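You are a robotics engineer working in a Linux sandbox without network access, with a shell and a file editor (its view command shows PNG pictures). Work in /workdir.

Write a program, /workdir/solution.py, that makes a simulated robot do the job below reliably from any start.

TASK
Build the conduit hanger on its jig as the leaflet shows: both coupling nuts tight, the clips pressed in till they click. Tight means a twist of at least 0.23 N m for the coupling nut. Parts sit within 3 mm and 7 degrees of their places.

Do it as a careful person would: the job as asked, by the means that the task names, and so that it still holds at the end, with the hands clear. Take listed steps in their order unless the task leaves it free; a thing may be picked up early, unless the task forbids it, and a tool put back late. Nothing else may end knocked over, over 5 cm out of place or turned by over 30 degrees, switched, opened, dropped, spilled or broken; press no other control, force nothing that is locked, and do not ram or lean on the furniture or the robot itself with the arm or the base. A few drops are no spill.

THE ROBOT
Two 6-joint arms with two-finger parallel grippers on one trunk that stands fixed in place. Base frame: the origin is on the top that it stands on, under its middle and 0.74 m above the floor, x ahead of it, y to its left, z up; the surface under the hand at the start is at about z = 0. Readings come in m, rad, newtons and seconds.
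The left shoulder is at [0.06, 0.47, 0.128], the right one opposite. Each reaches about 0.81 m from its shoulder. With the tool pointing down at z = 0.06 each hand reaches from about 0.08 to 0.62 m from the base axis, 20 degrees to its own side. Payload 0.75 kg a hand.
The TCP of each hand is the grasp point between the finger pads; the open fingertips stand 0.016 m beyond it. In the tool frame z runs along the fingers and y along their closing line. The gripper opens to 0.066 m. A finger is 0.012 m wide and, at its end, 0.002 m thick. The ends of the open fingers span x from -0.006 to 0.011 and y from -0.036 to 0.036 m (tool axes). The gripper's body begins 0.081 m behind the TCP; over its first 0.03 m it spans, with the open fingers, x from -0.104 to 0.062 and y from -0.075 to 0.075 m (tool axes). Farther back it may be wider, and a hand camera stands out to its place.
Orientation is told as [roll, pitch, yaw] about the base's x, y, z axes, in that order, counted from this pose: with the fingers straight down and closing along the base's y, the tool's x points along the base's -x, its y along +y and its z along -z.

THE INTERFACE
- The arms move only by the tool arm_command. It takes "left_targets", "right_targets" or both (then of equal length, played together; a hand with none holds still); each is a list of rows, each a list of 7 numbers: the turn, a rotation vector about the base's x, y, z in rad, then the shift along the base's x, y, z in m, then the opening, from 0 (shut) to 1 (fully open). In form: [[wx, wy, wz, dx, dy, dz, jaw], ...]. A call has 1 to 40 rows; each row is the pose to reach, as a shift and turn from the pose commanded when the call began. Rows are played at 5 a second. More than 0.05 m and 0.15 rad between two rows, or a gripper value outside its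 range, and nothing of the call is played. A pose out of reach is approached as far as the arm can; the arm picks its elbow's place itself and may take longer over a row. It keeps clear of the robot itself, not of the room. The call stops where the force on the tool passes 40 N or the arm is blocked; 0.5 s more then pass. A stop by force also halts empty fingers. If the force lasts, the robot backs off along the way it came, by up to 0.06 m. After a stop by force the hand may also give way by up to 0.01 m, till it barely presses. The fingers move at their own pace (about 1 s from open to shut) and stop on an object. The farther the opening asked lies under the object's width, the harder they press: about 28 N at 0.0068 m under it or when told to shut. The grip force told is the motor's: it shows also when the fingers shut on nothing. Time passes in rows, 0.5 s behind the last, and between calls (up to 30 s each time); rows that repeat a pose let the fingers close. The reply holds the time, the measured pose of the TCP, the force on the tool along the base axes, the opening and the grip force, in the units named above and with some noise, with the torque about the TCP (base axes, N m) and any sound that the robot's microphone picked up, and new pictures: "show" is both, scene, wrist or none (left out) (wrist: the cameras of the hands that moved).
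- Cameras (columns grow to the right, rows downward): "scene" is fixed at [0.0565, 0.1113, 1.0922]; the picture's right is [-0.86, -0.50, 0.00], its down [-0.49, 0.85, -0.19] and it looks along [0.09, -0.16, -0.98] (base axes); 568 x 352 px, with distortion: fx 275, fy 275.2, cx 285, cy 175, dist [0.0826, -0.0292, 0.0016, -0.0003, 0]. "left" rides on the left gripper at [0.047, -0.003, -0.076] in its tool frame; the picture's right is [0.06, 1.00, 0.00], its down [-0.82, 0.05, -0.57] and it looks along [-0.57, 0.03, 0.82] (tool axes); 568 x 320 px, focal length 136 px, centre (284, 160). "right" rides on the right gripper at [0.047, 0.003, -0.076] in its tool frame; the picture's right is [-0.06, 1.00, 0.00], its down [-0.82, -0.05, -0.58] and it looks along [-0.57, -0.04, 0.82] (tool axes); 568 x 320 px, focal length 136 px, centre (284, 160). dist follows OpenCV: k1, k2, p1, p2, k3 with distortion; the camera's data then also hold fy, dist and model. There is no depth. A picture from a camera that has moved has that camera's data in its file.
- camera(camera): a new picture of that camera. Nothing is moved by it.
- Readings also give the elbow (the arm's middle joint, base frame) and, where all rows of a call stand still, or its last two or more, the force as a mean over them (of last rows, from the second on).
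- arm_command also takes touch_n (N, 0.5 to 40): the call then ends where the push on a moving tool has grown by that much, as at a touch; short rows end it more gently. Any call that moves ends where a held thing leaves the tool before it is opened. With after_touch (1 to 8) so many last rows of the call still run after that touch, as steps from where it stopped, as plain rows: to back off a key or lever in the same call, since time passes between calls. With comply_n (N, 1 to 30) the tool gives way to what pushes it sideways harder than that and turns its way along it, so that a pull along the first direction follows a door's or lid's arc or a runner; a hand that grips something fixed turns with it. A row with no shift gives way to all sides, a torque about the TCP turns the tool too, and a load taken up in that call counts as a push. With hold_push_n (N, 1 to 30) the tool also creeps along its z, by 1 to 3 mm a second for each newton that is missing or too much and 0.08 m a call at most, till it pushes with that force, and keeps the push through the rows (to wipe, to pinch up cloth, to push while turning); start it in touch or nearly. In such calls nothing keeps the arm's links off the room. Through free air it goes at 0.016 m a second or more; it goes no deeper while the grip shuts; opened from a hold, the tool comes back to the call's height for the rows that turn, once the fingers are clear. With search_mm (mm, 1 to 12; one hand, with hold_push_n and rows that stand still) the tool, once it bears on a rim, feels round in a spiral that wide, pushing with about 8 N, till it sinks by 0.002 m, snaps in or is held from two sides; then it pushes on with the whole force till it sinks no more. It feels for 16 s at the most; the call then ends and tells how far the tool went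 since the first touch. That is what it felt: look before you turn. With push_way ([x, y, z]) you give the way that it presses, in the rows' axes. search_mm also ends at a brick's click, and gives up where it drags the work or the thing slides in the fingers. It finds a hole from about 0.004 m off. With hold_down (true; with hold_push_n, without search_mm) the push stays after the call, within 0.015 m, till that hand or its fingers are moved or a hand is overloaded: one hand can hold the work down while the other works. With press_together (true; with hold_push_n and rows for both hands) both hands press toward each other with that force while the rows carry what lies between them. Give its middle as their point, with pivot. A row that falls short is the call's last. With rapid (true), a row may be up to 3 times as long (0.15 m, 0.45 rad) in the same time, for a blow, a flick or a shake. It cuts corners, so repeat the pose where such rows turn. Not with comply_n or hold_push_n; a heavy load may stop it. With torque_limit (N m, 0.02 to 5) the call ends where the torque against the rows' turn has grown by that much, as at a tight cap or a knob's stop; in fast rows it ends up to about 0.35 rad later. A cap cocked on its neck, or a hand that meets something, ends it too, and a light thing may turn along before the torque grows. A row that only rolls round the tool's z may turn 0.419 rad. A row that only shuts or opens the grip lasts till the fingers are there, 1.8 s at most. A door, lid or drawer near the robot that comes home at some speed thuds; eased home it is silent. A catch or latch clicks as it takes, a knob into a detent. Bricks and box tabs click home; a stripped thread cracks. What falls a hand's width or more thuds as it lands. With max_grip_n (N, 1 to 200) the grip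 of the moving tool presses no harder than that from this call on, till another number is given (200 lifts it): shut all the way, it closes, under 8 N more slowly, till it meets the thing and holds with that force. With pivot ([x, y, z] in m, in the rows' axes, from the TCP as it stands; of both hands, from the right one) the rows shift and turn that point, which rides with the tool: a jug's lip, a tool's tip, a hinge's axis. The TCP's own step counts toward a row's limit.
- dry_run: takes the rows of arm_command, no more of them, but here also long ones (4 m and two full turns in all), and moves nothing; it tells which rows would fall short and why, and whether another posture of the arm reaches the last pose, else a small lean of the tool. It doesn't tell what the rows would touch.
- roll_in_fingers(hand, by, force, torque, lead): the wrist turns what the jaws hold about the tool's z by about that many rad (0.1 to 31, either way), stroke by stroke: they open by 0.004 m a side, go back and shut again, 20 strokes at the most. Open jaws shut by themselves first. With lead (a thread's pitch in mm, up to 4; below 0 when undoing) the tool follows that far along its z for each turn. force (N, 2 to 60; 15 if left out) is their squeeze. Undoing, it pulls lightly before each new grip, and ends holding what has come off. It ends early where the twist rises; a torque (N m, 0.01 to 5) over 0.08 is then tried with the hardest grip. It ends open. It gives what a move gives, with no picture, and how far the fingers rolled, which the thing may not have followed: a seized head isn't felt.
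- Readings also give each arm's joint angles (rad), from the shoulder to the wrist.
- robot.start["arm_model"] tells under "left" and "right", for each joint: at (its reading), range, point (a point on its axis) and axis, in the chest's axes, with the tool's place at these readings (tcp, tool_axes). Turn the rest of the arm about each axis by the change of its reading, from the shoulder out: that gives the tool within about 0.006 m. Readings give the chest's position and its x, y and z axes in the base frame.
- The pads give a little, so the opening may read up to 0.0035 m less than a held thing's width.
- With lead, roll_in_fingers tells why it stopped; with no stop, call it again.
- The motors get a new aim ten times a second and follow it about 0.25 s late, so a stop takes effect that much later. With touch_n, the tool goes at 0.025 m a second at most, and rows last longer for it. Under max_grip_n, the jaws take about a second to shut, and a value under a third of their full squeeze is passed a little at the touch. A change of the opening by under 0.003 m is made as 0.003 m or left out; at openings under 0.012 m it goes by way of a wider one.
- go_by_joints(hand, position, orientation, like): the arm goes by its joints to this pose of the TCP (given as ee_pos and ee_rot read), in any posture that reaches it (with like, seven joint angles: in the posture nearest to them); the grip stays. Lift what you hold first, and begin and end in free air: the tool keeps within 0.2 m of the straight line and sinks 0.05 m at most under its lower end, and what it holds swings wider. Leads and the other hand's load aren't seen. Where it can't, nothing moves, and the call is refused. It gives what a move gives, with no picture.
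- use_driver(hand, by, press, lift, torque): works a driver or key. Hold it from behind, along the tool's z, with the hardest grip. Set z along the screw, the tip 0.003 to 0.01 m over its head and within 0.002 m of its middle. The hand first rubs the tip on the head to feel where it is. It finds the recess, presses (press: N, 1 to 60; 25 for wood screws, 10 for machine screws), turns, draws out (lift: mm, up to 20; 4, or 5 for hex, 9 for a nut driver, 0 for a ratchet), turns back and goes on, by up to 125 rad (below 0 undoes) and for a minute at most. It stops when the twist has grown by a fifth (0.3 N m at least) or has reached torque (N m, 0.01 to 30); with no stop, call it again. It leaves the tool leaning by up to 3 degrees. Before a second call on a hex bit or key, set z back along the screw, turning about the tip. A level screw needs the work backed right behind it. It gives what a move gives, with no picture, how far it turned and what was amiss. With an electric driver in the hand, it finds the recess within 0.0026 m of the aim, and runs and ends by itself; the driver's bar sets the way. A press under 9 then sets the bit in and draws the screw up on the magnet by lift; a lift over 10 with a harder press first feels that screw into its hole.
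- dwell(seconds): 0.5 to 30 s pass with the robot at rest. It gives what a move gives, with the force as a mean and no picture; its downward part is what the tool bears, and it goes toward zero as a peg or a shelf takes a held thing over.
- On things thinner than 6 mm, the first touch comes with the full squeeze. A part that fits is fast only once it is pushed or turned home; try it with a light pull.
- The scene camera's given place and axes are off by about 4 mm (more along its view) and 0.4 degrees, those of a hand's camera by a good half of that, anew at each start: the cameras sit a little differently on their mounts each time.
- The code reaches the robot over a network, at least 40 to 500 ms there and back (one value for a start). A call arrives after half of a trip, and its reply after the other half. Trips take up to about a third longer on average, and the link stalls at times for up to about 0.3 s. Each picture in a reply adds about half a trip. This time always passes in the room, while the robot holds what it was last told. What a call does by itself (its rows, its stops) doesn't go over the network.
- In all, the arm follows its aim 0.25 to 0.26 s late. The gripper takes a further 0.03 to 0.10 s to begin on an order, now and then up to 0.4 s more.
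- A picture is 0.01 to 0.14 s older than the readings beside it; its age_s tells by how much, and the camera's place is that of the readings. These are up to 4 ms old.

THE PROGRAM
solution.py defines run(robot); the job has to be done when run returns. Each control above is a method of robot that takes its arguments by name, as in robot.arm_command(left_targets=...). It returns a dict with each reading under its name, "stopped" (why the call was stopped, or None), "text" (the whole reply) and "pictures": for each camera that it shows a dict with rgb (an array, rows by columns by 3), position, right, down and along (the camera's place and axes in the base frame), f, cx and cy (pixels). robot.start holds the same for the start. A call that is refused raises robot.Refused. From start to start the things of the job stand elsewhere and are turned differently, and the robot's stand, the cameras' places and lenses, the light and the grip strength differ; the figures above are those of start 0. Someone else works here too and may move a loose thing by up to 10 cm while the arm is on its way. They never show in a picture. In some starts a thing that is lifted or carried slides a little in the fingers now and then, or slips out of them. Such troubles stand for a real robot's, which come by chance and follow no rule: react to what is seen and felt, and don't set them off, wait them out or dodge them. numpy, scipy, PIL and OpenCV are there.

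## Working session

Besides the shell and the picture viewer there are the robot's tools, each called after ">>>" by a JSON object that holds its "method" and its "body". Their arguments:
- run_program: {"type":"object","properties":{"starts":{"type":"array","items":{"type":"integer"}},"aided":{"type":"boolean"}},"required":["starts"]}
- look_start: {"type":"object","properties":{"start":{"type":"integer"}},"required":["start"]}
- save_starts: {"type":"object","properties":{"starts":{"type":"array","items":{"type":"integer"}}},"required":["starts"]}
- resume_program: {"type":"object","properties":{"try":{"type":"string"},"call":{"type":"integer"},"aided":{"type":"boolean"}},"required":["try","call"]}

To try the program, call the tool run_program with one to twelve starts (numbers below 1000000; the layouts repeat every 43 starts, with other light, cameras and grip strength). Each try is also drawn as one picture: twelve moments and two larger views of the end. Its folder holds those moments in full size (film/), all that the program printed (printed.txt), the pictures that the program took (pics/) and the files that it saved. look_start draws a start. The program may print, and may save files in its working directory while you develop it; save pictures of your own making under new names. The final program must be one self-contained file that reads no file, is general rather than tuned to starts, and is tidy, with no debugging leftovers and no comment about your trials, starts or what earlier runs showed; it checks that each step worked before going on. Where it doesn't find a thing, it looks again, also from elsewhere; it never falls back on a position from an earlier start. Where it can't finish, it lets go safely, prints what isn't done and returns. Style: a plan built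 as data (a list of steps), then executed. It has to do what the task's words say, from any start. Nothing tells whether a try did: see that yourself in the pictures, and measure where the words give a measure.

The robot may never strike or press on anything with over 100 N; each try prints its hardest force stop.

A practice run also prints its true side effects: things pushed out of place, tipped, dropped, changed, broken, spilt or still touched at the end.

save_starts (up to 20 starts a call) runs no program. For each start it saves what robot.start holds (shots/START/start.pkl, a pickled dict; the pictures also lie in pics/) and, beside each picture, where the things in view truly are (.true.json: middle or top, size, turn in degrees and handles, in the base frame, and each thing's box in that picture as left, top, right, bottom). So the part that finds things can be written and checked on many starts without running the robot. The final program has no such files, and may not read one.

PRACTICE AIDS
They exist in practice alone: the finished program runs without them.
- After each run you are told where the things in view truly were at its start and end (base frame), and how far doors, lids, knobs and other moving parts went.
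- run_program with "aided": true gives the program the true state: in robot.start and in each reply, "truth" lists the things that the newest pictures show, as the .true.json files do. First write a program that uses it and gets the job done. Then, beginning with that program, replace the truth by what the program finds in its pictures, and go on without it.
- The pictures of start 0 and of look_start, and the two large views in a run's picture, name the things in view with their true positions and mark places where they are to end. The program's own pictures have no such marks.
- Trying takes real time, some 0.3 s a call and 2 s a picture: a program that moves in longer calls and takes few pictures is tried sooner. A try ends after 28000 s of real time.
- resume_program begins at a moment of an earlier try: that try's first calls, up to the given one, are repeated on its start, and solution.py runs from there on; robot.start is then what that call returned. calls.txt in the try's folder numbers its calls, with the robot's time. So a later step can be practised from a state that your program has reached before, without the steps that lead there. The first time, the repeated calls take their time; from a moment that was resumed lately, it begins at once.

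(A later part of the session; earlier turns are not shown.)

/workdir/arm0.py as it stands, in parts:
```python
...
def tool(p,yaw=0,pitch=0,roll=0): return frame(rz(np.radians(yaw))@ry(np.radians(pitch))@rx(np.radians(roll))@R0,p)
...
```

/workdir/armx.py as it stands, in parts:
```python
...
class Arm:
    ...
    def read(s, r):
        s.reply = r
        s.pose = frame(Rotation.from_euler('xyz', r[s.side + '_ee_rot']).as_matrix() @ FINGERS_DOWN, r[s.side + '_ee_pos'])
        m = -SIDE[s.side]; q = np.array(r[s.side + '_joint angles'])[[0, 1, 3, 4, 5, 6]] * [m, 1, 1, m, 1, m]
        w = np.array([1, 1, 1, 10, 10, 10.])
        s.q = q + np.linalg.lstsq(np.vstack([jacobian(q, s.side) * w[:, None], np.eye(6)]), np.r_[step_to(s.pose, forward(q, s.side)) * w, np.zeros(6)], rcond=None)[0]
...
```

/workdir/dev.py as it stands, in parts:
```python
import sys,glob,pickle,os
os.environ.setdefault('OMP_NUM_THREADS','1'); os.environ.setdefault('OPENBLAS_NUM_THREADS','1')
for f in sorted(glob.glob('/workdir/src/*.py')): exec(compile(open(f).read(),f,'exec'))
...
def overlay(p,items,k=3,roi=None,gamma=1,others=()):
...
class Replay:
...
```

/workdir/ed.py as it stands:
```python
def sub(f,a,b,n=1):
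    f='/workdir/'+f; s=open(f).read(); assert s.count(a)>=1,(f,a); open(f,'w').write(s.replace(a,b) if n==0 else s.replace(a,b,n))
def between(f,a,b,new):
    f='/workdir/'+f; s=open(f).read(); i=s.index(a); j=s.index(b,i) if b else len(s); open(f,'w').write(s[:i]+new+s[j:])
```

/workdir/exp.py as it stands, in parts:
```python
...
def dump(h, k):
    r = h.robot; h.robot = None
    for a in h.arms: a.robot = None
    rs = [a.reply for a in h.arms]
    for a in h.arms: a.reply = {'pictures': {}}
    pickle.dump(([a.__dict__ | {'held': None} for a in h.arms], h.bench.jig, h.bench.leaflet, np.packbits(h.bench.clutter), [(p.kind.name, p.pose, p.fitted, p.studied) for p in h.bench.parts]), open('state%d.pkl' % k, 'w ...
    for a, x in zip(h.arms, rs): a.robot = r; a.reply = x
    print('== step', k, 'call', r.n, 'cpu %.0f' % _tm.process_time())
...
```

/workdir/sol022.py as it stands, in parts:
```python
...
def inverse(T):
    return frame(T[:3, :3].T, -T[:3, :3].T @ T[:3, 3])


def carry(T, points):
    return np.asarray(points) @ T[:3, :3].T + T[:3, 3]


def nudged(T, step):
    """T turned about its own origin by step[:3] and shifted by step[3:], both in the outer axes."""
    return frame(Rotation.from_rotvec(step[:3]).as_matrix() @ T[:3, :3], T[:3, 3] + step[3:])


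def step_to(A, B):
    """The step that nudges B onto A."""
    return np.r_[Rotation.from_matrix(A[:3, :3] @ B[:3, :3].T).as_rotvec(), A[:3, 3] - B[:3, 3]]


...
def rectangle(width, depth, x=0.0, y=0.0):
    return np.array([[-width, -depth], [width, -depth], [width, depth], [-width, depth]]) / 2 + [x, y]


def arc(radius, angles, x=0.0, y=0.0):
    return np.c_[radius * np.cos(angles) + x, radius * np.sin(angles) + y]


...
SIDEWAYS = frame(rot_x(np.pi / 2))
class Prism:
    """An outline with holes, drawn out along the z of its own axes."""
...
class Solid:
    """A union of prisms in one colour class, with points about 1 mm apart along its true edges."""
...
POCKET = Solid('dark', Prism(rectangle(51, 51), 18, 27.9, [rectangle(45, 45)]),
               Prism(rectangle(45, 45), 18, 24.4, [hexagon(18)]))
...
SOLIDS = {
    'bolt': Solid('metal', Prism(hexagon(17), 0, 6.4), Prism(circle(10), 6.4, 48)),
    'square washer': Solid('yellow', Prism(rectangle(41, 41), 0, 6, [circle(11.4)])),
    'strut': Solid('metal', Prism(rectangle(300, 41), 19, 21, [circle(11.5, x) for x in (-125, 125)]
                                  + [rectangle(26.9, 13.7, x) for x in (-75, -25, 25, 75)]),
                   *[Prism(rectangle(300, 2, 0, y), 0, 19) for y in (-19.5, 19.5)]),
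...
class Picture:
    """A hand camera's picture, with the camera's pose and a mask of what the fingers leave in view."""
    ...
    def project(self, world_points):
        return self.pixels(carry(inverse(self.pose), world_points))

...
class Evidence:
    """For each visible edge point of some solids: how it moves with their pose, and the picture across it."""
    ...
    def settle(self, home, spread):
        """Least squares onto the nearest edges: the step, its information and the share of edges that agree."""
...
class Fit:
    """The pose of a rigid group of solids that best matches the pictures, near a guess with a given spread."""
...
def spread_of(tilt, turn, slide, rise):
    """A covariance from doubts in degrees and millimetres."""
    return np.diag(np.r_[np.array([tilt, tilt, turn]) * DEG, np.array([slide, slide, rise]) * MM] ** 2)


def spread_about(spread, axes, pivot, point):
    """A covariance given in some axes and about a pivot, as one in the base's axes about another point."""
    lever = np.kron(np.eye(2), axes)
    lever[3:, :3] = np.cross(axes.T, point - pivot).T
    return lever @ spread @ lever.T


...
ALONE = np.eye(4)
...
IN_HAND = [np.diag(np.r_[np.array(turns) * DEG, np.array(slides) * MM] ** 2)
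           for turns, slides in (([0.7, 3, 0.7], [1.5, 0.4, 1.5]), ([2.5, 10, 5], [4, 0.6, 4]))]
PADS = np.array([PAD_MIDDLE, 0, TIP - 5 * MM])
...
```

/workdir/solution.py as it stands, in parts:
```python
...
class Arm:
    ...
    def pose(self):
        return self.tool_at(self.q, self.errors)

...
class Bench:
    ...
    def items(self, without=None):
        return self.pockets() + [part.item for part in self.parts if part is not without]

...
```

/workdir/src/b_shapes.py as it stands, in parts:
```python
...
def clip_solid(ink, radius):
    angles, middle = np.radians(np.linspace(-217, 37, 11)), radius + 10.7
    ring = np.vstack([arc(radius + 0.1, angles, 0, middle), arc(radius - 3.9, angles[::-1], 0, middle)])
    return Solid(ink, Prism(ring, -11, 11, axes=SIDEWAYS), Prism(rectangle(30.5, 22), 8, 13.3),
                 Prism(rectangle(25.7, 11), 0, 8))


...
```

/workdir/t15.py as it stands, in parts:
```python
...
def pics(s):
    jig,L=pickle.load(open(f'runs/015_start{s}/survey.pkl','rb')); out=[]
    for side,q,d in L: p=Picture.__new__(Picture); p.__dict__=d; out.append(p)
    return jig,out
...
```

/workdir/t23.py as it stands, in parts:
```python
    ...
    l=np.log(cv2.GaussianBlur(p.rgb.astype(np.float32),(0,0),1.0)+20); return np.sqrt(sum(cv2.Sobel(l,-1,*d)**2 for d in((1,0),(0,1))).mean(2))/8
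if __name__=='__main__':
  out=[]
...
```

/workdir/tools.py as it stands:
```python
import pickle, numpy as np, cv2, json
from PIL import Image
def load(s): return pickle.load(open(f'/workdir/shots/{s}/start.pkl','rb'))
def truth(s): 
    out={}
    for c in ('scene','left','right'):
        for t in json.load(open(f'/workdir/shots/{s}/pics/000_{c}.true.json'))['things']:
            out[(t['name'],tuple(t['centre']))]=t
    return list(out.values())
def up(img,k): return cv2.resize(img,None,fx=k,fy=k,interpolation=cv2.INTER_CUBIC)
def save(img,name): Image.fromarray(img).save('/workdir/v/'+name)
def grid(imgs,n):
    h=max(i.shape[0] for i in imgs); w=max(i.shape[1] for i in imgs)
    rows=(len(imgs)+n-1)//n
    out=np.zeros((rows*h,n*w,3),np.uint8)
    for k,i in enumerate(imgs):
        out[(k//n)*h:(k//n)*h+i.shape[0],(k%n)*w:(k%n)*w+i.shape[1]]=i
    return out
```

```bash
cd /workdir; grep -n "== step" runs/022_start0/printed.txt; sed -n '/== step 11/,/== step 12/p' runs/022_start0/printed.txt | cut -c1-330
```

```text
26:== step 0 bolt call 41 t 153 cpu 53
36:== step 1 bolt call 61 t 226 cpu 56
46:== step 2 square washer call 82 t 277 cpu 59
56:== step 3 square washer call 106 t 333 cpu 64
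66:== step 4 strut call 134 t 394 cpu 68
76:== step 5 saddle washer call 158 t 452 cpu 74
86:== step 6 saddle washer call 178 t 502 cpu 78
96:== step 7 coupling nut call 199 t 554 cpu 84
114:== step 8 coupling nut call 304 t 794 cpu 91
131:== step 9 small clip call 409 t 1020 cpu 98
146:== step 10 large clip call 442 t 1105 cpu 104
161:== step 11 large clip call 480 t 1207 cpu 113
192:== step 11 large clip call 567 t 1395 cpu 124
216:== step 12 small clip call 639 t 1547 cpu 130
== step 11 large clip call 480 t 1207 cpu 113
 study large clip rest 1 0.84 [19 38 39] [186 -218 -71 0.8 3.7 -6.9] [417 -307 14] [-0.5 -1.6 1.8]
   truth [ 424 -301   14] 132.0 74 mine [417 -307 14]
 take right pitch -29 w 38  0.42 170 [4.6 0.6 -0.3 -0.4] short [0.5 0.6 0.9] push -1 gap 36.0 N 29
  held 0.59 0.61 176 [-6.5 -6.3 8.4 -0.3 0.4 1.0] h1.0 lower -0.9 aimed -3.1 push 2>6 [-1.8 -0.5 0.2]
  left 0.58 [7.6 0.5 1.4 -0.7]
   truth [ 424 -299   20] 1.0 0 mine [417 -306 20]
 take right pitch -0 w 22 final 0.54 121 [-9.2 -0.6 0.7 0.1] short [0.9 0.1 -0.4] push 2 gap 21.3 N 27
  held 0.55 0.57 150 [-3.8 85 3.0 1.9 0.1 -0.4] seat 0.80 277 [-2.5 -0.8 -0.6 0.3]
  held 0.44 0.40 151 [0.6 13 0.4 0.6 -0.0 -0.3] seat 0.76 317 [-2.1 -0.7 -0.6 0.8]
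h1.6 h1.5 h1.0 h0.8 h0.8 h0.4 lower 5.6 aimed 3.5 push 2>13 [-4.0 0.6 0.9]
  held 0.41 0.38 151 [-0.1 1.1 -0.6 0.1 0.0 -0.1] seat 0.77 315 [-3.7 -0.8 -0.5 0.5]
h0.5 lower 5.6 aimed 3.5 push 2>10 [1.3 0.0 -0.1]
  held 0.43 0.43 150 [1.4 -2.0 -1.1 -0.1 -0.0 0.1] seat 0.76 319 [-4.0 -0.5 -0.6 0.6]
h0.6 lower 3.8 aimed 2.7 push 2>11 [5.6 0.1 -0.5]
  held 0.41 0.41 152 [-0.4 11 -0.7 0.5 -0.0 -0.2] seat 0.76 313 [-3.8 -0.8 -0.6 0.3]
h0.3 lower 6.0 aimed 4.0 push 1>9 [1.8 -0.1 -0.7]
  held 0.42 0.42 151 [0.7 -6.5 0.1 -0.3 -0.0 0.2] seat 0.77 314 [-3.5 -0.4 -0.3 0.8]
h2.2 h0.7 lower 5.4 aimed 1.7 push 2>12 [-0.0 0.3 1.3]
  held 0.44 0.42 152 [-1.9 -0.0 -1.0 0.1 0.0 -0.2] seat 0.76 314 [-3.8 -0.6 -0.6 0.6]
h0.7 h0.9 h0.8 h0.1 lower 5.6 aimed 1.6 push 2>13 [-1.7 -0.2 0.4]
  held 0.44 0.47 147 [0.9 3.8 2.4 -0.4 0.0 0.1] seat 0.77 313 [-3.2 -0.7 -0.6 0.7]
h0.4 lower 5.6 aimed 0.7 push 2>14 [0.5 0.3 0.4]
  held 0.40 0.45 152 [1.1 12 -0.2 0.5 0.0 -0.2] seat 0.76 315 [-3.2 -0.6 -0.7 0.8]
h0.9 h0.5 lower 4.5 aimed -1.6 push 2>12 [2.3 0.9 0.6]
  held 0.44 0.44 151 [0.3 -8.7 1.0 -0.3 -0.0 0.1] seat 0.76 319 [-3.5 -0.6 -0.4 0.9]
h1.3 h0.6 lower 5.4 aimed 3.2 push 2>13 [-1.7 -0.5 -0.2]
  held 0.41 0.41 152 [2.5 5.4 -0.3 0.1 -0.0 -0.1] seat 0.77 315 [-3.8 -0.5 -0.5 0.5]
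h0.8 h1.2 h0.6 lower 6.0 aimed 1.1 push 2>14 [-1.0 1.3 0.1]
Trouble with the large clip at +25 mm: the large clip would not go in.

== step 11 large clip call 567 t 1395 cpu 124
  held 0.59 0.60 152 [-0.5 2.5 2.9 0.2 0.1 -0.1] h0.8 lower 1.1 aimed -1.5 push 2>11 [-0.4 0.0 1.1]
  left 0.71 [5.3 -3.0 0.4 0.3]
   truth [201   5  20] -179.0 0 mine [197 0.4 21]
 take left pitch 0 w 22 final 0.50 122 [-6.0 -1.0 0.6 0.0] short [0.1 0.7 -0.5] push 1 gap 21.3 N 27
  held 0.52 0.55 155 [-0.7 27 -2.2 1.8 0.1 -1.4] seat 0.68 149 [-1.5 -0.5 0.0 0.4]
  held 0.60 0.57 152 [-1.3 60 2.2 0.4 -0.0 1.1] seat 0.63 151 [-1.8 -0.8 0.4 0.5]
h2.0 h1.0 h1.1 h0.7 lower 5.9 aimed 4.8 push 1>12 [0.0 0.5 -0.4]
  held 0.55 0.55 154 [-1.7 22 1.3 0.9 0.1 -0.4] seat 0.67 138 [-2.4 -0.7 0.3 0.4]
h1.0 h0.8 h1.2 h1.9 h0.6 lower 4.7 aimed 0.7 push 3>14 [2.1 1.1 1.3]
  held 0.53 0.53 154 [-0.3 -4.3 0.2 0.1 0.0 -0.1] seat 0.66 138 [-1.6 -0.5 0.1 0.5]
h0.8 h1.0 h0.7 lower 6.7 aimed 3.9 push 1>11 [1.2 0.7 -0.7]
  held 0.53 0.55 154 [-0.2 -15 -0.6 -0.6 -0.0 0.1] seat 0.64 145 [-1.2 -0.9 -0.1 0.7]
h0.5 lower 4.9 aimed 1.3 push 2>14 [1.2 0.5 0.5]
  held 0.52 0.52 155 [0.1 24 1.2 0.9 0.0 -0.3] seat 0.67 139 [-2.1 -0.6 0.3 0.2]
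h0.1 lower 6.2 aimed 2.2 push 1>11 [-3.4 1.1 -0.7]
  held 0.49 0.46 154 [-0.5 -16 -0.7 -0.6 0.0 0.3] seat 0.65 141 [-2.3 -0.7 0.3 0.5]
h0.7 h1.6 h1.5 h0.2 lower 6.5 aimed 3.5 push 1>12 [-2.8 -0.1 -0.7]
  held 0.51 0.52 152 [0.1 -3.3 -0.0 -0.4 -0.0 0.2] seat 0.66 141 [-1.9 -0.5 0.3 0.4]
h0.2 lower 0.5 aimed -2.8 push 1>11 [0.8 0.9 -0.2]
12 16 18 {#636 heard: snap} 20 snap
   truth [280  24  64] 90.0 0 mine [276 20 64]
  sits 0.66 0.67 134 [0.9 -0.1 -3.4 -0.2 -0.3 -0.2]

== step 12 small clip call 639 t 1547 cpu 130
```

```bash
cd /workdir; cat > cap.py <<'EOF'
"""cap.py RUN : replays runs/RUN/solution.py on its log and saves every Fit call to runs/RUN/fits.pkl (pictures by call number)"""
import sys,pickle,os,io,contextlib
os.environ['OMP_NUM_THREADS']='1'; os.environ['OPENBLAS_NUM_THREADS']='1'
import numpy as np,cv2
from dev import Replay
run=sys.argv[1]; r=Replay(run); file='/workdir/runs/%s/solution.py'%run
os.makedirs('/tmp/rp'+run,exist_ok=True); os.chdir('/tmp/rp'+run)
g={'__name__':'sol'}; exec(compile(open(file).read(),file,'exec'),g)
names={id(v):k for k,v in g['SOLIDS'].items()}; names[id(g['POCKET'])]='pocket'
F=g['Fit']; P=g['Picture']; out=[]; pics={}
pi=P.__init__
def pinit(s,shot,q,tool,mount,gap): pi(s,shot,q,tool,mount,gap); s.id=len(pics); s.call=r.n; pics[s.id]=dict(shot={**shot,'rgb':cv2.imencode('.png',shot['rgb'],[cv2.IMWRITE_PNG_COMPRESSION,1])[1]},q=q,tool=tool,mount=mount,gap=gap,call=r.n,truth=getattr(r,'last',{}).get('truth'))
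P.__init__=pinit
fi=F.__init__
def finit(s,pictures,members,guess,spread,others=()):
    fi(s,pictures,members,guess,spread,others); f=sys._getframe(1); st=[]
    while f: st.append(f.f_code.co_name); f=f.f_back
    out.append(dict(call=r.n,stack=[x for x in st if x[0]!='<'],pics=[(p.id,p.pose.copy()) for p in pictures],members=[(names[id(a)],b) for a,b in members],guess=guess,spread=spread,others=[(names[id(a)],b) for a,b in others],pose=s.pose,support=s.support,count=s.count))
F.__init__=finit
buf=io.StringIO()
try:
    with contextlib.redirect_stdout(buf): g['run'](r)
except BaseException as e: print('ENDED',repr(e))
print(buf.getvalue()[-200:]); print(len(out),len(pics),r.n)
pickle.dump((out,pics),open('/workdir/runs/%s/fits.pkl'%run,'wb'))
EOF
(python cap.py 022_start0; python cap.py 022_start5) > o1.txt 2>&1 & (python cap.py 022_start8; python cap.py 022_start3) > o2.txt 2>&1; wait; cat o1.txt o2.txt; df -h /workdir | tail -1; du -sh runs
```

```text
 [4.3 0.4 -0.1]
16 17 17 18 {#693 heard: snap} 19 snap
   truth [279 -25  61] 92.0 0 mine [275 -31 62]
  sits 0.61 0.63 127 [0.0 -0.0 29 -0.1 0.2 0.5]
The hanger is built.
end call 699 t 1700 cpu 139

391 156 699
at +125 mm; the coupling nut at -125 mm; the coupling nut at +125 mm; the small clip at -75 mm; the large clip at -25 mm; the large clip at +25 mm; the small clip at +75 mm.
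end call 223 t 626 cpu 89

236 92 223
 2>8 [-3.5 0.6 1.4]
15 16 18 {#735 heard: snap} 17 snap
   truth [280 -25  61] -90.0 0 mine [278 -25 62]
  sits 0.46 0.51 124 [31 13 0.3 0.0 1.9 -1.5]
The hanger is built.
end call 741 t 1719 cpu 182

512 169 741
>10 [-0.3 0.0 0.5]
14 {#675 heard: snap} 17 snap
   truth [ 280 -125   61] 90.0 0 mine [281 -124 62]
  sits 0.58 0.57 130 [0.7 -0.6 -3.6 0.3 -0.3 0.1]
The hanger is built.
end call 681 t 1549 cpu 117

412 159 681
/dev/vda        252G  3.1G   79G   4% /
1.2G	runs
```

```bash
cd /workdir; cat >> dev.py <<'EOF'
def solid_named(n): return POCKET if n=='pocket' else SOLIDS[n]
class Fits:
    def __init__(s,run): s.f,s.p=pickle.load(open(f'/workdir/runs/{run}/fits.pkl','rb')); s.c={}
    def pic(s,i,pose=None):
        if i not in s.c:
            d=s.p[i]; s.c[i]=Picture({**d['shot'],'rgb':cv2.imdecode(d['shot']['rgb'],1)},d['q'],d['tool'],d['mount'],d['gap'])
        p=copy.copy(s.c[i])
        if pose is not None: p.pose=pose
        return p
    def sel(s,caller,name=None,lo=0,hi=1e9): return [f for f in s.f if caller in f['stack'] and (name is None or f['members'][0][0]==name) and lo<=f['call']<=hi]
    def args(s,f): return [s.pic(*x) for x in f['pics']],[(solid_named(n),T) for n,T in f['members']],f['guess'],f['spread'],[(solid_named(n),T) for n,T in f['others']]
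    def show(s,f,k=4,roi=110,pose=None,which=0,plain=False):
        ps,m,g,sp,o=s.args(f); pose=f['pose'] if pose is None else pose
        if plain: 
            p=ps[which]; c=p.project(carry(pose@m[0][1],m[0][0].centre)); x=int(np.clip(c[0]-roi/2,0,568-roi)); y=int(np.clip(c[1]-roi/2,0,320-roi))
            return cv2.resize(p.rgb[y:y+roi,x:x+roi],None,fx=k,fy=k,interpolation=cv2.INTER_CUBIC)
        im=np.ascontiguousarray(overlay(ps[which],[(a,pose@b) for a,b in m],k,roi,others=o)); cv2.putText(im,'%d %.2f'%(f['call'],f['support']),(3,14),0,0.5,(255,255,0),1); return im
EOF
cat tools.py; cat > t27.py <<'EOF'
from dev import *
F=Fits('022_start0'); L=F.sel('see_held','large clip')
print([(f['call'],round(f['support'],2)) for f in L[::2]])
ch=[L[0],L[2],L[10],L[12],L[-2]]
ims=[]
for f in [L[4],L[12],L[-2]]:
    ims+= [F.show(f,5,100,plain=True),F.show(f,5,100)]
save(grid([ims[0],ims[2],ims[4],ims[1],ims[3],ims[5]],3),'a.png')
EOF
python t27.py
```

```text
import pickle, numpy as np, cv2, json
from PIL import Image
def load(s): return pickle.load(open(f'/workdir/shots/{s}/start.pkl','rb'))
def truth(s): 
    out={}
    for c in ('scene','left','right'):
        for t in json.load(open(f'/workdir/shots/{s}/pics/000_{c}.true.json'))['things']:
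            out[(t['name'],tuple(t['centre']))]=t
    return list(out.values())
def up(img,k): return cv2.resize(img,None,fx=k,fy=k,interpolation=cv2.INTER_CUBIC)
def save(img,name): Image.fromarray(img).save('/workdir/v/'+name)
def grid(imgs,n):
    h=max(i.shape[0] for i in imgs); w=max(i.shape[1] for i in imgs)
    rows=(len(imgs)+n-1)//n
    out=np.zeros((rows*h,n*w,3),np.uint8)
    for k,i in enumerate(imgs):
        out[(k//n)*h:(k//n)*h+i.shape[0],(k%n)*w:(k%n)*w+i.shape[1]]=i
    return out
[(450, np.float64(0.66)), (462, np.float64(0.45)), (463, np.float64(0.38)), (487, np.float64(0.59)), (499, np.float64(0.55)), (500, np.float64(0.44)), (511, np.float64(0.41)), (516, np.float64(0.43)), (521, np.float64(0.41)), (525, np.float64(0.42)), (531, np.float64(0.44)), (540, np.float64(0.44)), (546, np.float64(0.4)), (554, np.float64(0.44)), (560, np.float64(0.41)), (568, np.float64(0.59)), (581, np.float64(0.52)), (582, np.float64(0.6)), (590, np.float64(0.55)), (600, np.float64(0.53)), (607, np.float64(0.53)), (613, np.float64(0.52)), (618, np.float64(0.49)), (625, np.float64(0.51))]
```

View /workdir/v/a.png

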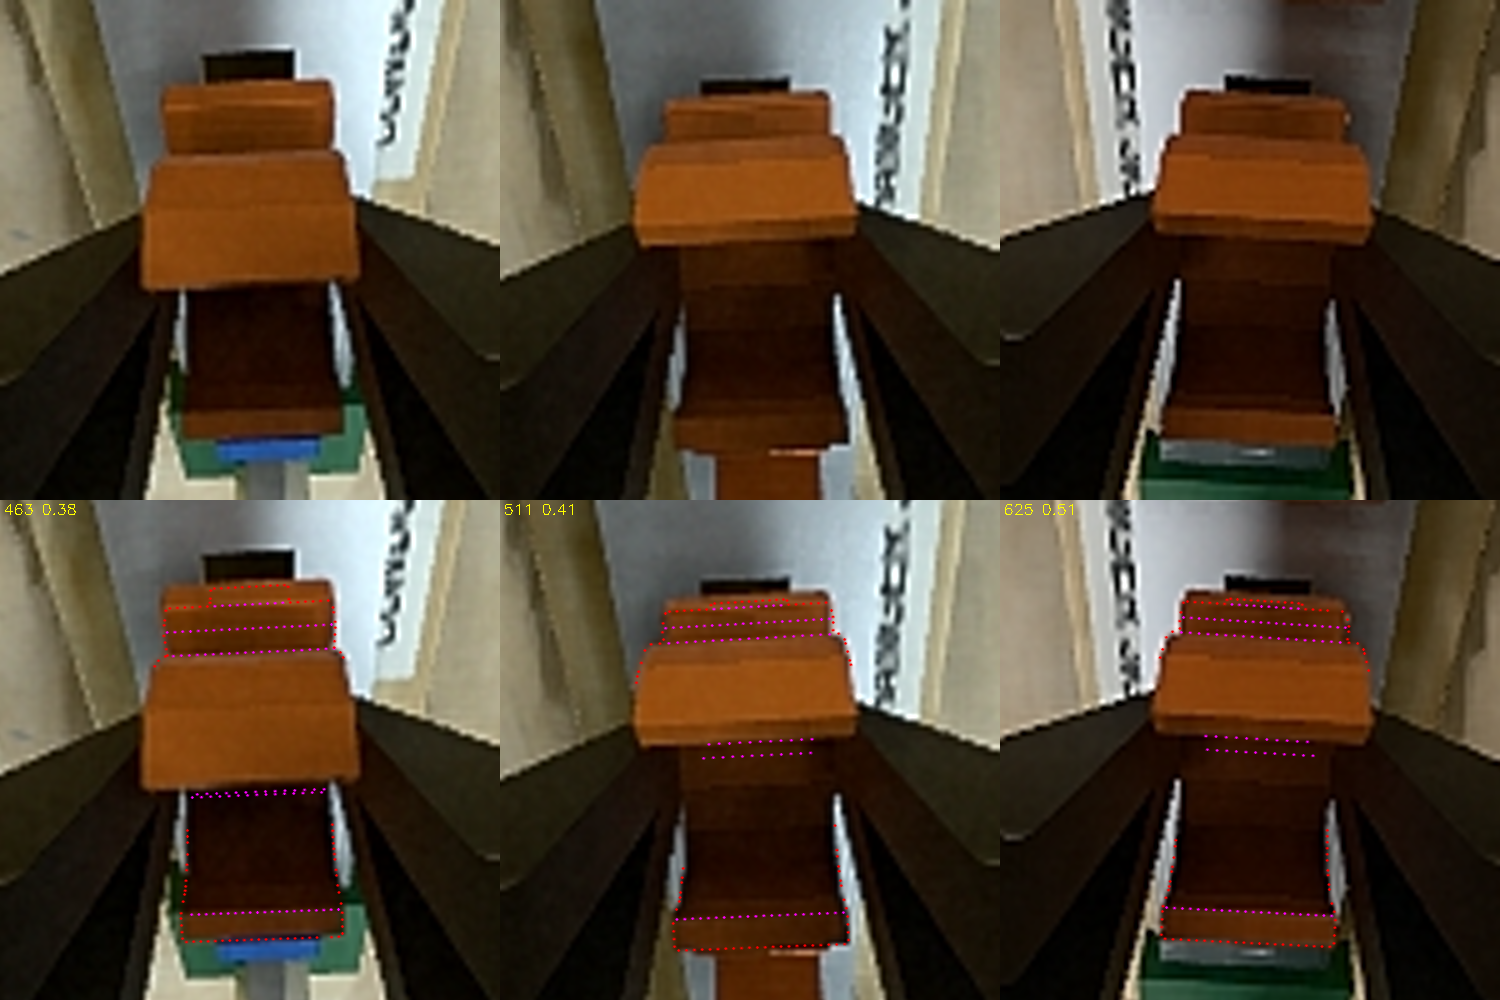

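```bash
cd /workdir; cat > t28.py <<'EOF'
from dev import *
ims=[]
for run in ('022_start0','022_start3'):
    F=Fits(run); L=[f for f in F.f if f['members'][0][0]=='large clip' and f['stack'][1] in('take','put_down','sits','identify')]
    seen={}
    for f in L: 
        for w in range(len(f['pics'])):
            k=f['pics'][w][0]
            if k not in seen or f['support']>seen[k][0]['support']: seen[k]=(f,w)
    for f,w in seen.values(): ims.append(F.show(f,4,76,which=w))
print(len(ims)); save(grid(ims[:25],5),'a.png')
EOF
python t28.py
```

```text
36
```

View /workdir/v/a.png

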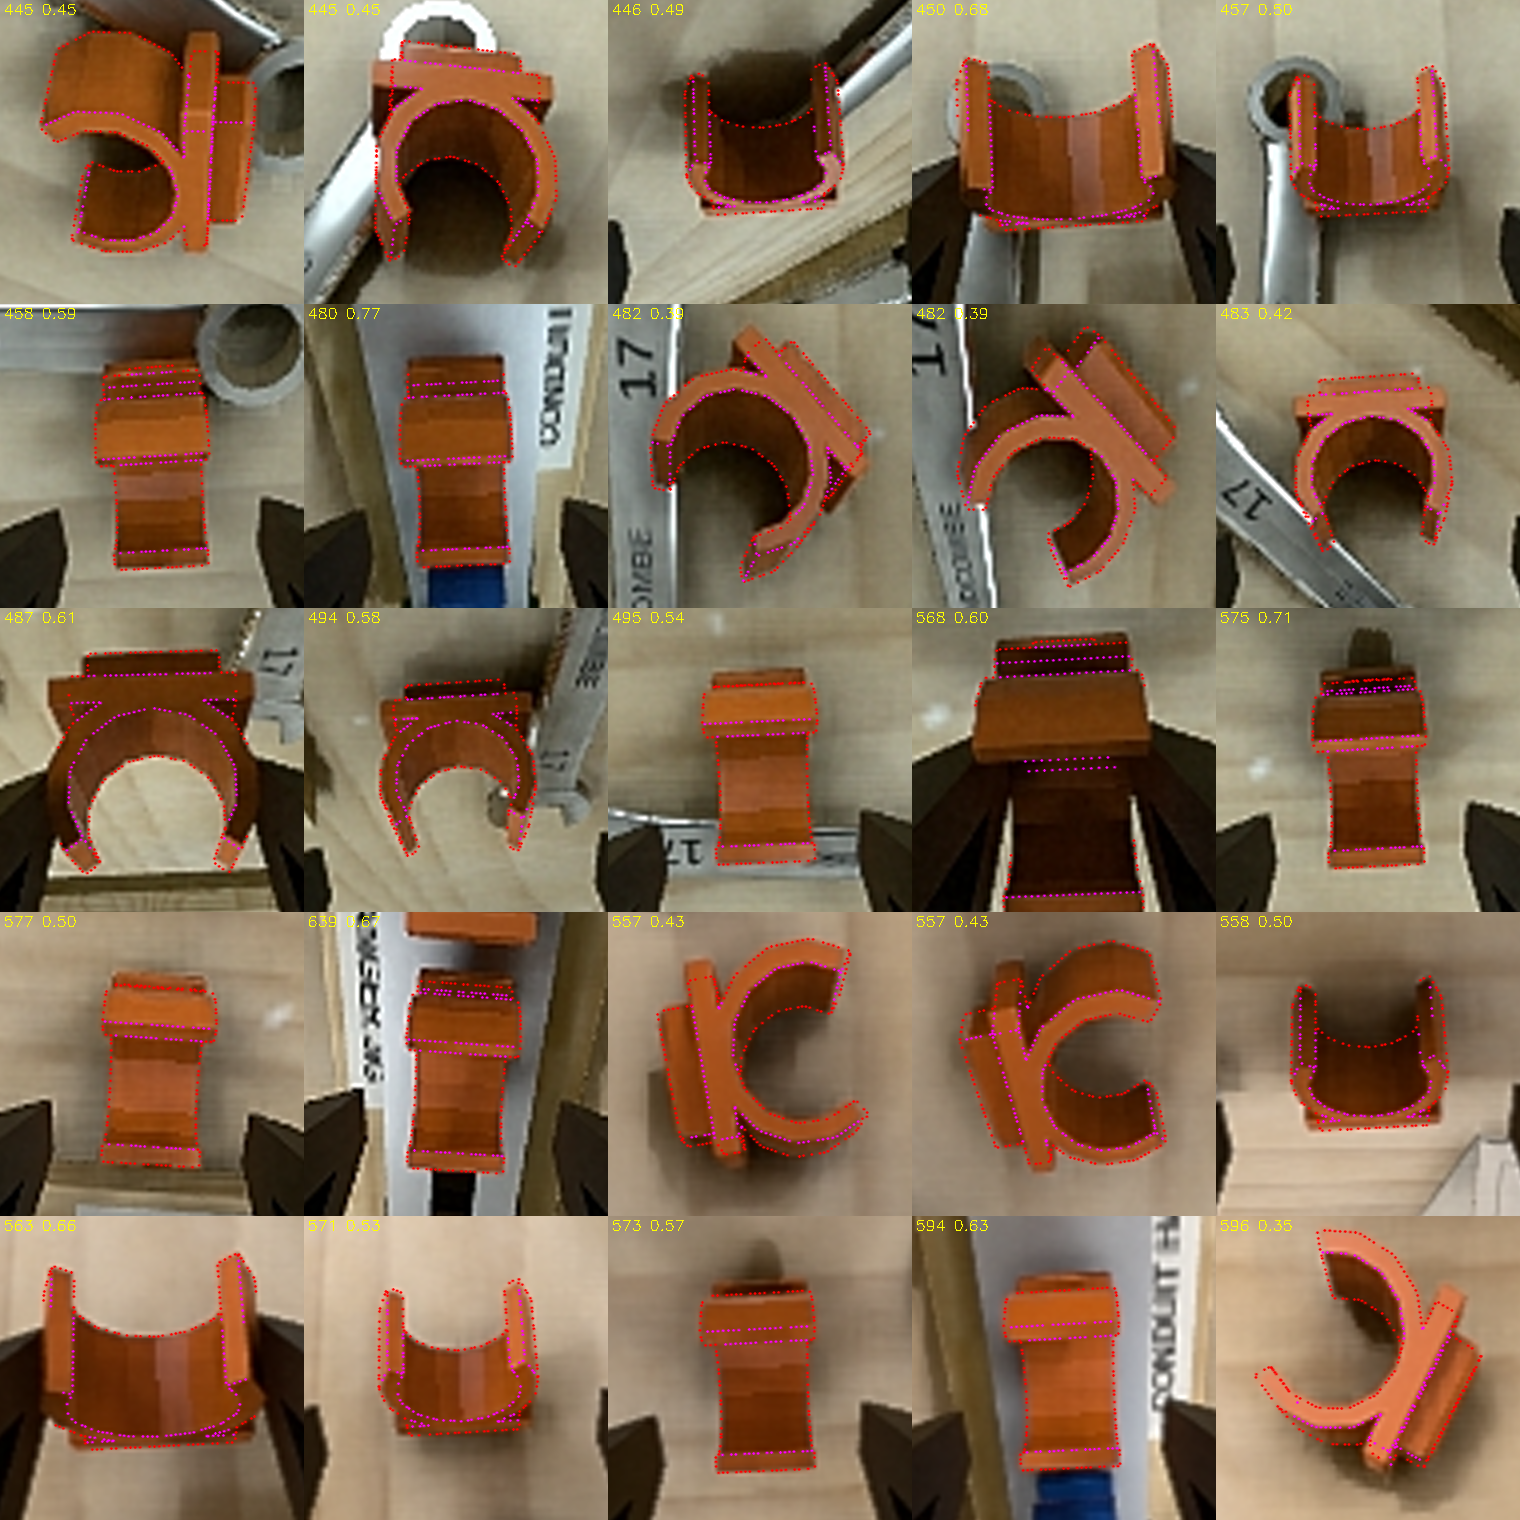

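```bash
cd /workdir; cat > t29.py <<'EOF'
from dev import *
import time
name=sys.argv[1]; ink=SOLIDS[name].ink; R=19 if name[0]=='l' else 15.5
def make(p):
    angles=np.radians(np.linspace(-180-p['a'],p['a'],11))
    ring=np.vstack([arc(p['ro'],angles,0,p['mid']),arc(p['ri'],angles[::-1],0,p['mid'])])
    return Solid(ink,Prism(ring,-p['w']/2,p['w']/2,axes=SIDEWAYS),Prism(rectangle(p['pw'],p['w']),8,p['pt']),Prism(rectangle(p['fw'],p['fd']),p['f0'],8))
P=dict(a=37,ro=R+.1,ri=R-3.9,mid=R+10.7,w=22,pw=2*R,pt=13.3,fw=25.7,fd=11,f0=0)
data=[]
for run in ('022_start0','022_start3','022_start8'):
    F=Fits(run); seen={}
    for f in F.f:
        if f['members'][0][0]==name and f['stack'][1] in('take','put_down','sits','identify','see_held'):
            k=f['pics'][0][0]
            if k not in seen or f['support']>seen[k]['support']: seen[k]=f
    L=list(seen.values()); L=[f for i,f in enumerate(L) if f['stack'][1]!='see_held' or 'put_down' in f['stack']]
    for f in L:
        ps,m,g,sp,o=F.args(f)
        for p in ps: data.append([p,f['pose'],o])
print(len(data))
S=make(P); sp=spread_of(4,4,1.5,1.5)
for d in data: 
    for _ in range(2): d[1]=Fit([d[0]],[(S,ALONE)],d[1],spread_about(sp,np.eye(3),carry(d[1],S.centre),d[1][:3,3]),d[2]).pose
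def score(S,update=False):
    t=[]
    for d in data:
        s=spread_about(sp,np.eye(3),carry(d[1],S.centre),d[1][:3,3])
        e=Evidence([d[0]],[(S,ALONE)],d[1],d[2],s*1e-3); st,inf,sup=e.settle(np.zeros(6),s); t.append(sup)
        if update: d[1]=nudged(d[1],st)
    return np.mean(t)
print(score(S,True))
for it in range(3):
    for k in P:
        h=1.5 if k=='a' else 0.4
        v=[score(make({**P,k:P[k]+x*h})) for x in (-2,-1,0,1,2)]; c=np.polyfit([-2,-1,0,1,2],v,2)
        x=np.clip(-c[1]/2/c[0],-2,2) if c[0]<0 else 2*np.sign(c[1]); P[k]=round(float(P[k]+x*h),2); score(make(P),True)
    print(P,score(make(P),True),flush=True)
EOF
timeout 560 python t29.py 'large clip' > o1.txt & timeout 560 python t29.py 'small clip' > o2.txt; wait; cat o1.txt o2.txt
```

```text
59
0.5489060556836818
{'a': 35.25, 'ro': 19.1, 'ri': 14.99, 'mid': 29.69, 'w': 22.06, 'pw': 37.51, 'pt': 13.47, 'fw': 26.5, 'fd': 11.8, 'f0': 0.05} 0.5757658796562205
{'a': 34.73, 'ro': 19.07, 'ri': 14.97, 'mid': 29.7, 'w': 22.07, 'pw': 37.25, 'pt': 13.52, 'fw': 26.34, 'fd': 12.6, 'f0': 0.15} 0.5738370135533447
{'a': 34.47, 'ro': 19.04, 'ri': 14.96, 'mid': 29.72, 'w': 22.06, 'pw': 37.25, 'pt': 13.51, 'fw': 26.11, 'fd': 12.36, 'f0': 0.18} 0.5745478467893741
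56
0.5006760260370176
{'a': 34.0, 'ro': 15.66, 'ri': 11.61, 'mid': 26.25, 'w': 21.76, 'pw': 30.78, 'pt': 13.23, 'fw': 25.58, 'fd': 10.44, 'f0': 0.06} 0.5417195541953564
{'a': 33.95, 'ro': 15.63, 'ri': 11.59, 'mid': 26.23, 'w': 21.66, 'pw': 30.65, 'pt': 13.47, 'fw': 25.5, 'fd': 11.24, 'f0': 0.22} 0.5400691962895736
{'a': 33.99, 'ro': 15.6, 'ri': 11.56, 'mid': 26.25, 'w': 21.59, 'pw': 30.54, 'pt': 13.39, 'fw': 25.4, 'fd': 10.86, 'f0': 0.28} 0.5421541726691839
```

```bash
cd /workdir; python - <<'EOF'
from ed import *
sub('src/b_shapes.py',"np.linspace(-217, 37, 11)","np.linspace(-214.2, 34.2, 11)")
sub('src/b_shapes.py',"Prism(rectangle(30.5, 22), 8, 13.3),\n                 Prism(rectangle(25.7, 11), 0, 8))","Prism(rectangle(2 * radius - 0.5, 22), 8, 13.4),\n                 Prism(rectangle(25.8, 11.5), 0, 8))")
EOF
cat > t30.py <<'EOF'
from dev import *
for run in ('022_start0','022_start3','022_start8'):
  F=Fits(run)
  for name in ('large clip','small clip'):
    L=[f for f in F.sel('sight_seat',name) if f['stack'][1]=='see_held'][::2]
    g0=None; last=-99
    for f in L:
        ps,m,g,sp,o=F.args(f); tool=F.p[f['pics'][0][0]]['tool']
        if f['call']-last>14: g0=inverse(tool)@g; print(run,name)
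        last=f['call']; pose=tool@g0
        fit=Fit(ps,m,pose,spread_about(IN_HAND[0],tool[:3,:3],carry(tool,PADS),pose[:3,3]),o)
        fit2=Fit(ps,m,pose,spread_about(IN_HAND[1],tool[:3,:3],carry(tool,PADS),pose[:3,3]),o)
        print('  ',f['call'],'%.2f'%f['support'],step_to(inverse(tool)@f['pose'],g0)[[1,3,5]]*1e3,'new %.2f'%fit.support,step_to(inverse(tool)@fit.pose,g0)[[1,3,5]]*1e3,'wide %.2f'%fit2.support,step_to(inverse(tool)@fit2.pose,g0)[[1,3,5]]*1e3)
EOF
python t30.py
```

```text
(no output)
```

```bash
cd /workdir; python - <<'EOF'
from dev import *
F=Fits('022_start0'); print(F.sel('see_held','large clip')[4]['stack'])
EOF
sed -i "s/if f\['stack'\]\[1\]=='see_held'/if 'see_held' in f['stack']/" t30.py; python t30.py
```

```text
['see_held', 'sight_seat', 'seat', 'lay', 'press', 'carry_out', 'build', 'run', 'run']
022_start0 large clip
   462 0.45 [61.62  0.76 -0.55] new 0.66 [ 4.49 -0.98  0.15] wide 0.66 [ 7.03 -0.95  0.16]
   463 0.38 [30.56 -0.2  -0.16] new 0.54 [ 3.73 -0.99  0.12] wide 0.55 [ 4.2  -1.    0.13]
022_start0 large clip
   499 0.55 [84.87  1.91 -0.44] new 0.67 [14.64 -0.62  0.19] wide 0.67 [14.85 -0.63  0.21]
   500 0.44 [97.76  2.5  -0.69] new 0.57 [16.29 -0.48  0.06] wide 0.57 [16.42 -0.5   0.09]
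   511 0.41 [98.82  2.59 -0.79] new 0.54 [12.85 -0.47 -0.33] wide 0.53 [12.9  -0.49 -0.28]
   516 0.43 [96.86  2.47 -0.7 ] new 0.55 [15.78 -0.53  0.12] wide 0.55 [16.01 -0.54  0.15]
   521 0.41 [107.92   2.98  -0.93] new 0.56 [13.26 -0.65  0.18] wide 0.56 [13.27 -0.66  0.2 ]
   525 0.42 [101.43   2.67  -0.76] new 0.56 [15.44 -0.54  0.16] wide 0.56 [15.39 -0.56  0.18]
   531 0.44 [101.41   2.77  -0.91] new 0.55 [14.1  -0.6   0.17] wide 0.55 [14.07 -0.62  0.2 ]
   540 0.44 [105.19   2.42  -0.83] new 0.55 [33.82 -0.24 -0.11] wide 0.54 [33.73 -0.24 -0.11]
   546 0.40 [117.58   2.95  -1.03] new 0.59 [32.44 -0.27 -0.16] wide 0.59 [32.99 -0.25 -0.15]
   554 0.44 [108.85   2.61  -0.92] new 0.53 [32.29 -0.32 -0.02] wide 0.53 [32.94 -0.32  0.02]
   560 0.41 [114.28   2.68  -1.02] new 0.61 [37.19 -0.3  -0.1 ] wide 0.61 [37.72 -0.3  -0.05]
022_start0 large clip
   581 0.52 [27.43  1.84 -1.39] new 0.66 [ 9.09 -0.61  0.39] wide 0.67 [ 9.19 -0.63  0.44]
   582 0.60 [87.64  2.24 -0.29] new 0.68 [11.76 -0.53  0.47] wide 0.68 [11.92 -0.55  0.51]
   590 0.55 [109.94   3.15  -0.67] new 0.69 [10.65 -0.59  0.49] wide 0.70 [10.69 -0.6   0.53]
   600 0.53 [105.65   3.21  -0.8 ] new 0.63 [ 5.03 -0.61  0.41] wide 0.62 [ 4.99 -0.63  0.46]
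   607 0.53 [90.96  2.62 -0.66] new 0.62 [ 6.11 -0.52  0.22] wide 0.63 [ 5.97 -0.54  0.23]
   613 0.52 [114.55   3.52  -0.94] new 0.66 [ 5.74 -0.59  0.39] wide 0.66 [ 5.89 -0.61  0.42]
   618 0.49 [98.37  2.91 -0.69] new 0.59 [ 5.98 -0.55  0.31] wide 0.60 [ 6.12 -0.57  0.35]
   625 0.51 [95.03  2.54 -0.52] new 0.62 [11.64 -0.52  0.31] wide 0.62 [11.46 -0.54  0.33]
022_start0 small clip
   429 0.57 [15.68  0.42 -0.18] new 0.66 [ 1.8   0.18 -0.04] wide 0.66 [ 2.01  0.19 -0.05]
   430 0.59 [20.57  0.61 -0.4 ] new 0.67 [1.77 0.15 0.  ] wide 0.69 [ 2.4   0.18 -0.02]
022_start0 small clip
   675 0.68 [-5.12  0.21 -0.67] new 0.69 [12.66  0.37 -0.49] wide 0.70 [12.96  0.4  -0.53]
   676 0.55 [-1.94  0.3  -0.55] new 0.59 [17.66  0.42 -0.25] wide 0.59 [18.11  0.45 -0.28]
   681 0.59 [-2.62  0.3  -0.61] new 0.63 [16.46  0.41 -0.34] wide 0.63 [16.71  0.44 -0.37]
022_start3 large clip
   578 0.51 [-17.05  -0.77   0.25] new 0.57 [10.35 -0.23  0.29] wide 0.58 [10.38 -0.23  0.3 ]
   579 0.55 [-19.57  -0.82   0.18] new 0.59 [ 9.99 -0.19  0.21] wide 0.60 [10.32 -0.19  0.23]
022_start3 large clip
   632 0.58 [-14.44  -1.47   1.14] new 0.63 [19.96 -0.5   0.91] wide 0.63 [20.24 -0.52  0.97]
   633 0.49 [-17.93  -1.65   1.26] new 0.57 [19.33 -0.54  0.94] wide 0.58 [19.44 -0.57  1.02]
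022_start3 small clip
   531 0.58 [-22.48  -1.06  -0.51] new 0.57 [-29.78  -1.05  -0.96] wide 0.57 [-36.12  -1.14  -1.01]
   532 0.58 [-25.37  -1.14  -0.57] new 0.54 [-28.24  -1.05  -1.02] wide 0.54 [-34.9   -1.14  -1.06]
   542 0.57 [-26.98  -1.11  -0.71] new 0.54 [-29.95  -1.07  -1.08] wide 0.55 [-36.64  -1.13  -1.16]
022_start3 small clip
   665 0.52 [-4.09  0.67 -1.28] new 0.58 [18.53  0.98 -1.11] wide 0.57 [18.16  1.01 -1.19]
   666 0.46 [-9.43  0.7  -1.73] new 0.45 [17.79  1.03 -1.34] wide 0.46 [16.89  1.06 -1.48]
022_start8 large clip
   606 0.66 [20.53  0.61 -0.27] new 0.69 [2.33 0.01 0.4 ] wide 0.68 [ 1.36 -0.02  0.44]
   607 0.54 [17.72  0.68 -0.85] new 0.55 [-7.11 -0.12  0.05] wide 0.56 [-9.28 -0.23  0.23]
022_start8 large clip
   662 0.45 [15.36 -0.1  -0.13] new 0.58 [-0.97 -0.45 -0.43] wide 0.58 [-0.76 -0.44 -0.45]
   663 0.37 [ 1.56 -0.61  0.02] new 0.42 [-4.67 -0.5  -0.52] wide 0.41 [-8.07 -0.54 -0.56]
022_start8 small clip
   556 0.33 [-19.83  -0.07   1.02] new 0.34 [-27.27  -0.24   0.96] wide 0.34 [-30.01  -0.29   1.06]
   557 0.36 [17.41  0.78  0.37] new 0.36 [15.13  0.7   0.36] wide 0.36 [17.47  0.68  0.54]
   564 0.34 [20.82  0.82  0.39] new 0.33 [16.03  0.68  0.52] wide 0.32 [16.82  0.67  0.56]
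022_start8 small clip
   718 0.41 [-34.33  -0.7   -0.55] new 0.39 [-42.69  -0.7   -1.  ] wide 0.39 [-53.18  -0.75  -1.16]
   719 0.34 [-15.81  -0.34  -0.9 ] new 0.31 [55.72  1.5  -2.21] wide 0.32 [64.92  1.71 -2.43]
```

```bash
cd /workdir; cat > t31.py <<'EOF'
from dev import *
ims=[]
for run in ('022_start8','022_start5'):
    F=Fits(run); L=[f for f in F.f if f['stack'][0] in('take','see_held','calibrate') or f['stack'][1] in ('take',)]
    seen={}
    for f in L:
        k=f['pics'][0][0]
        if k not in seen or f['support']>seen[k]['support']: seen[k]=f
    L=sorted(seen.values(),key=lambda f:f['support'])
    print([(f['call'],f['members'][0][0],round(float(f['support']),2)) for f in L[:14]])
    for f in L[:10 if run[-1]=='8' else 5]: ims.append(F.show(f,3,100))
save(grid(ims,5),'a.png')
EOF
python t31.py
```

```text
[(238, 'coupling nut', 0.17), (548, 'small clip', 0.24), (686, 'small clip', 0.25), (50, 'bolt', 0.28), (195, 'saddle washer', 0.3), (587, 'large clip', 0.3), (582, 'large clip', 0.3), (241, 'coupling nut', 0.31), (28, 'pocket', 0.31), (551, 'small clip', 0.31), (368, 'coupling nut', 0.32), (394, 'coupling nut', 0.33), (67, 'bolt', 0.33), (255, 'coupling nut', 0.33)]
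[(133, 'square washer', 0.0), (28, 'pocket', 0.21), (34, 'pocket', 0.26), (73, 'bolt', 0.28), (29, 'pocket', 0.28), (27, 'pocket', 0.31), (38, 'pocket', 0.32), (31, 'pocket', 0.33), (39, 'pocket', 0.34), (36, 'pocket', 0.36), (65, 'bolt', 0.37), (40, 'pocket', 0.37), (25, 'pocket', 0.38), (32, 'pocket', 0.38)]
```

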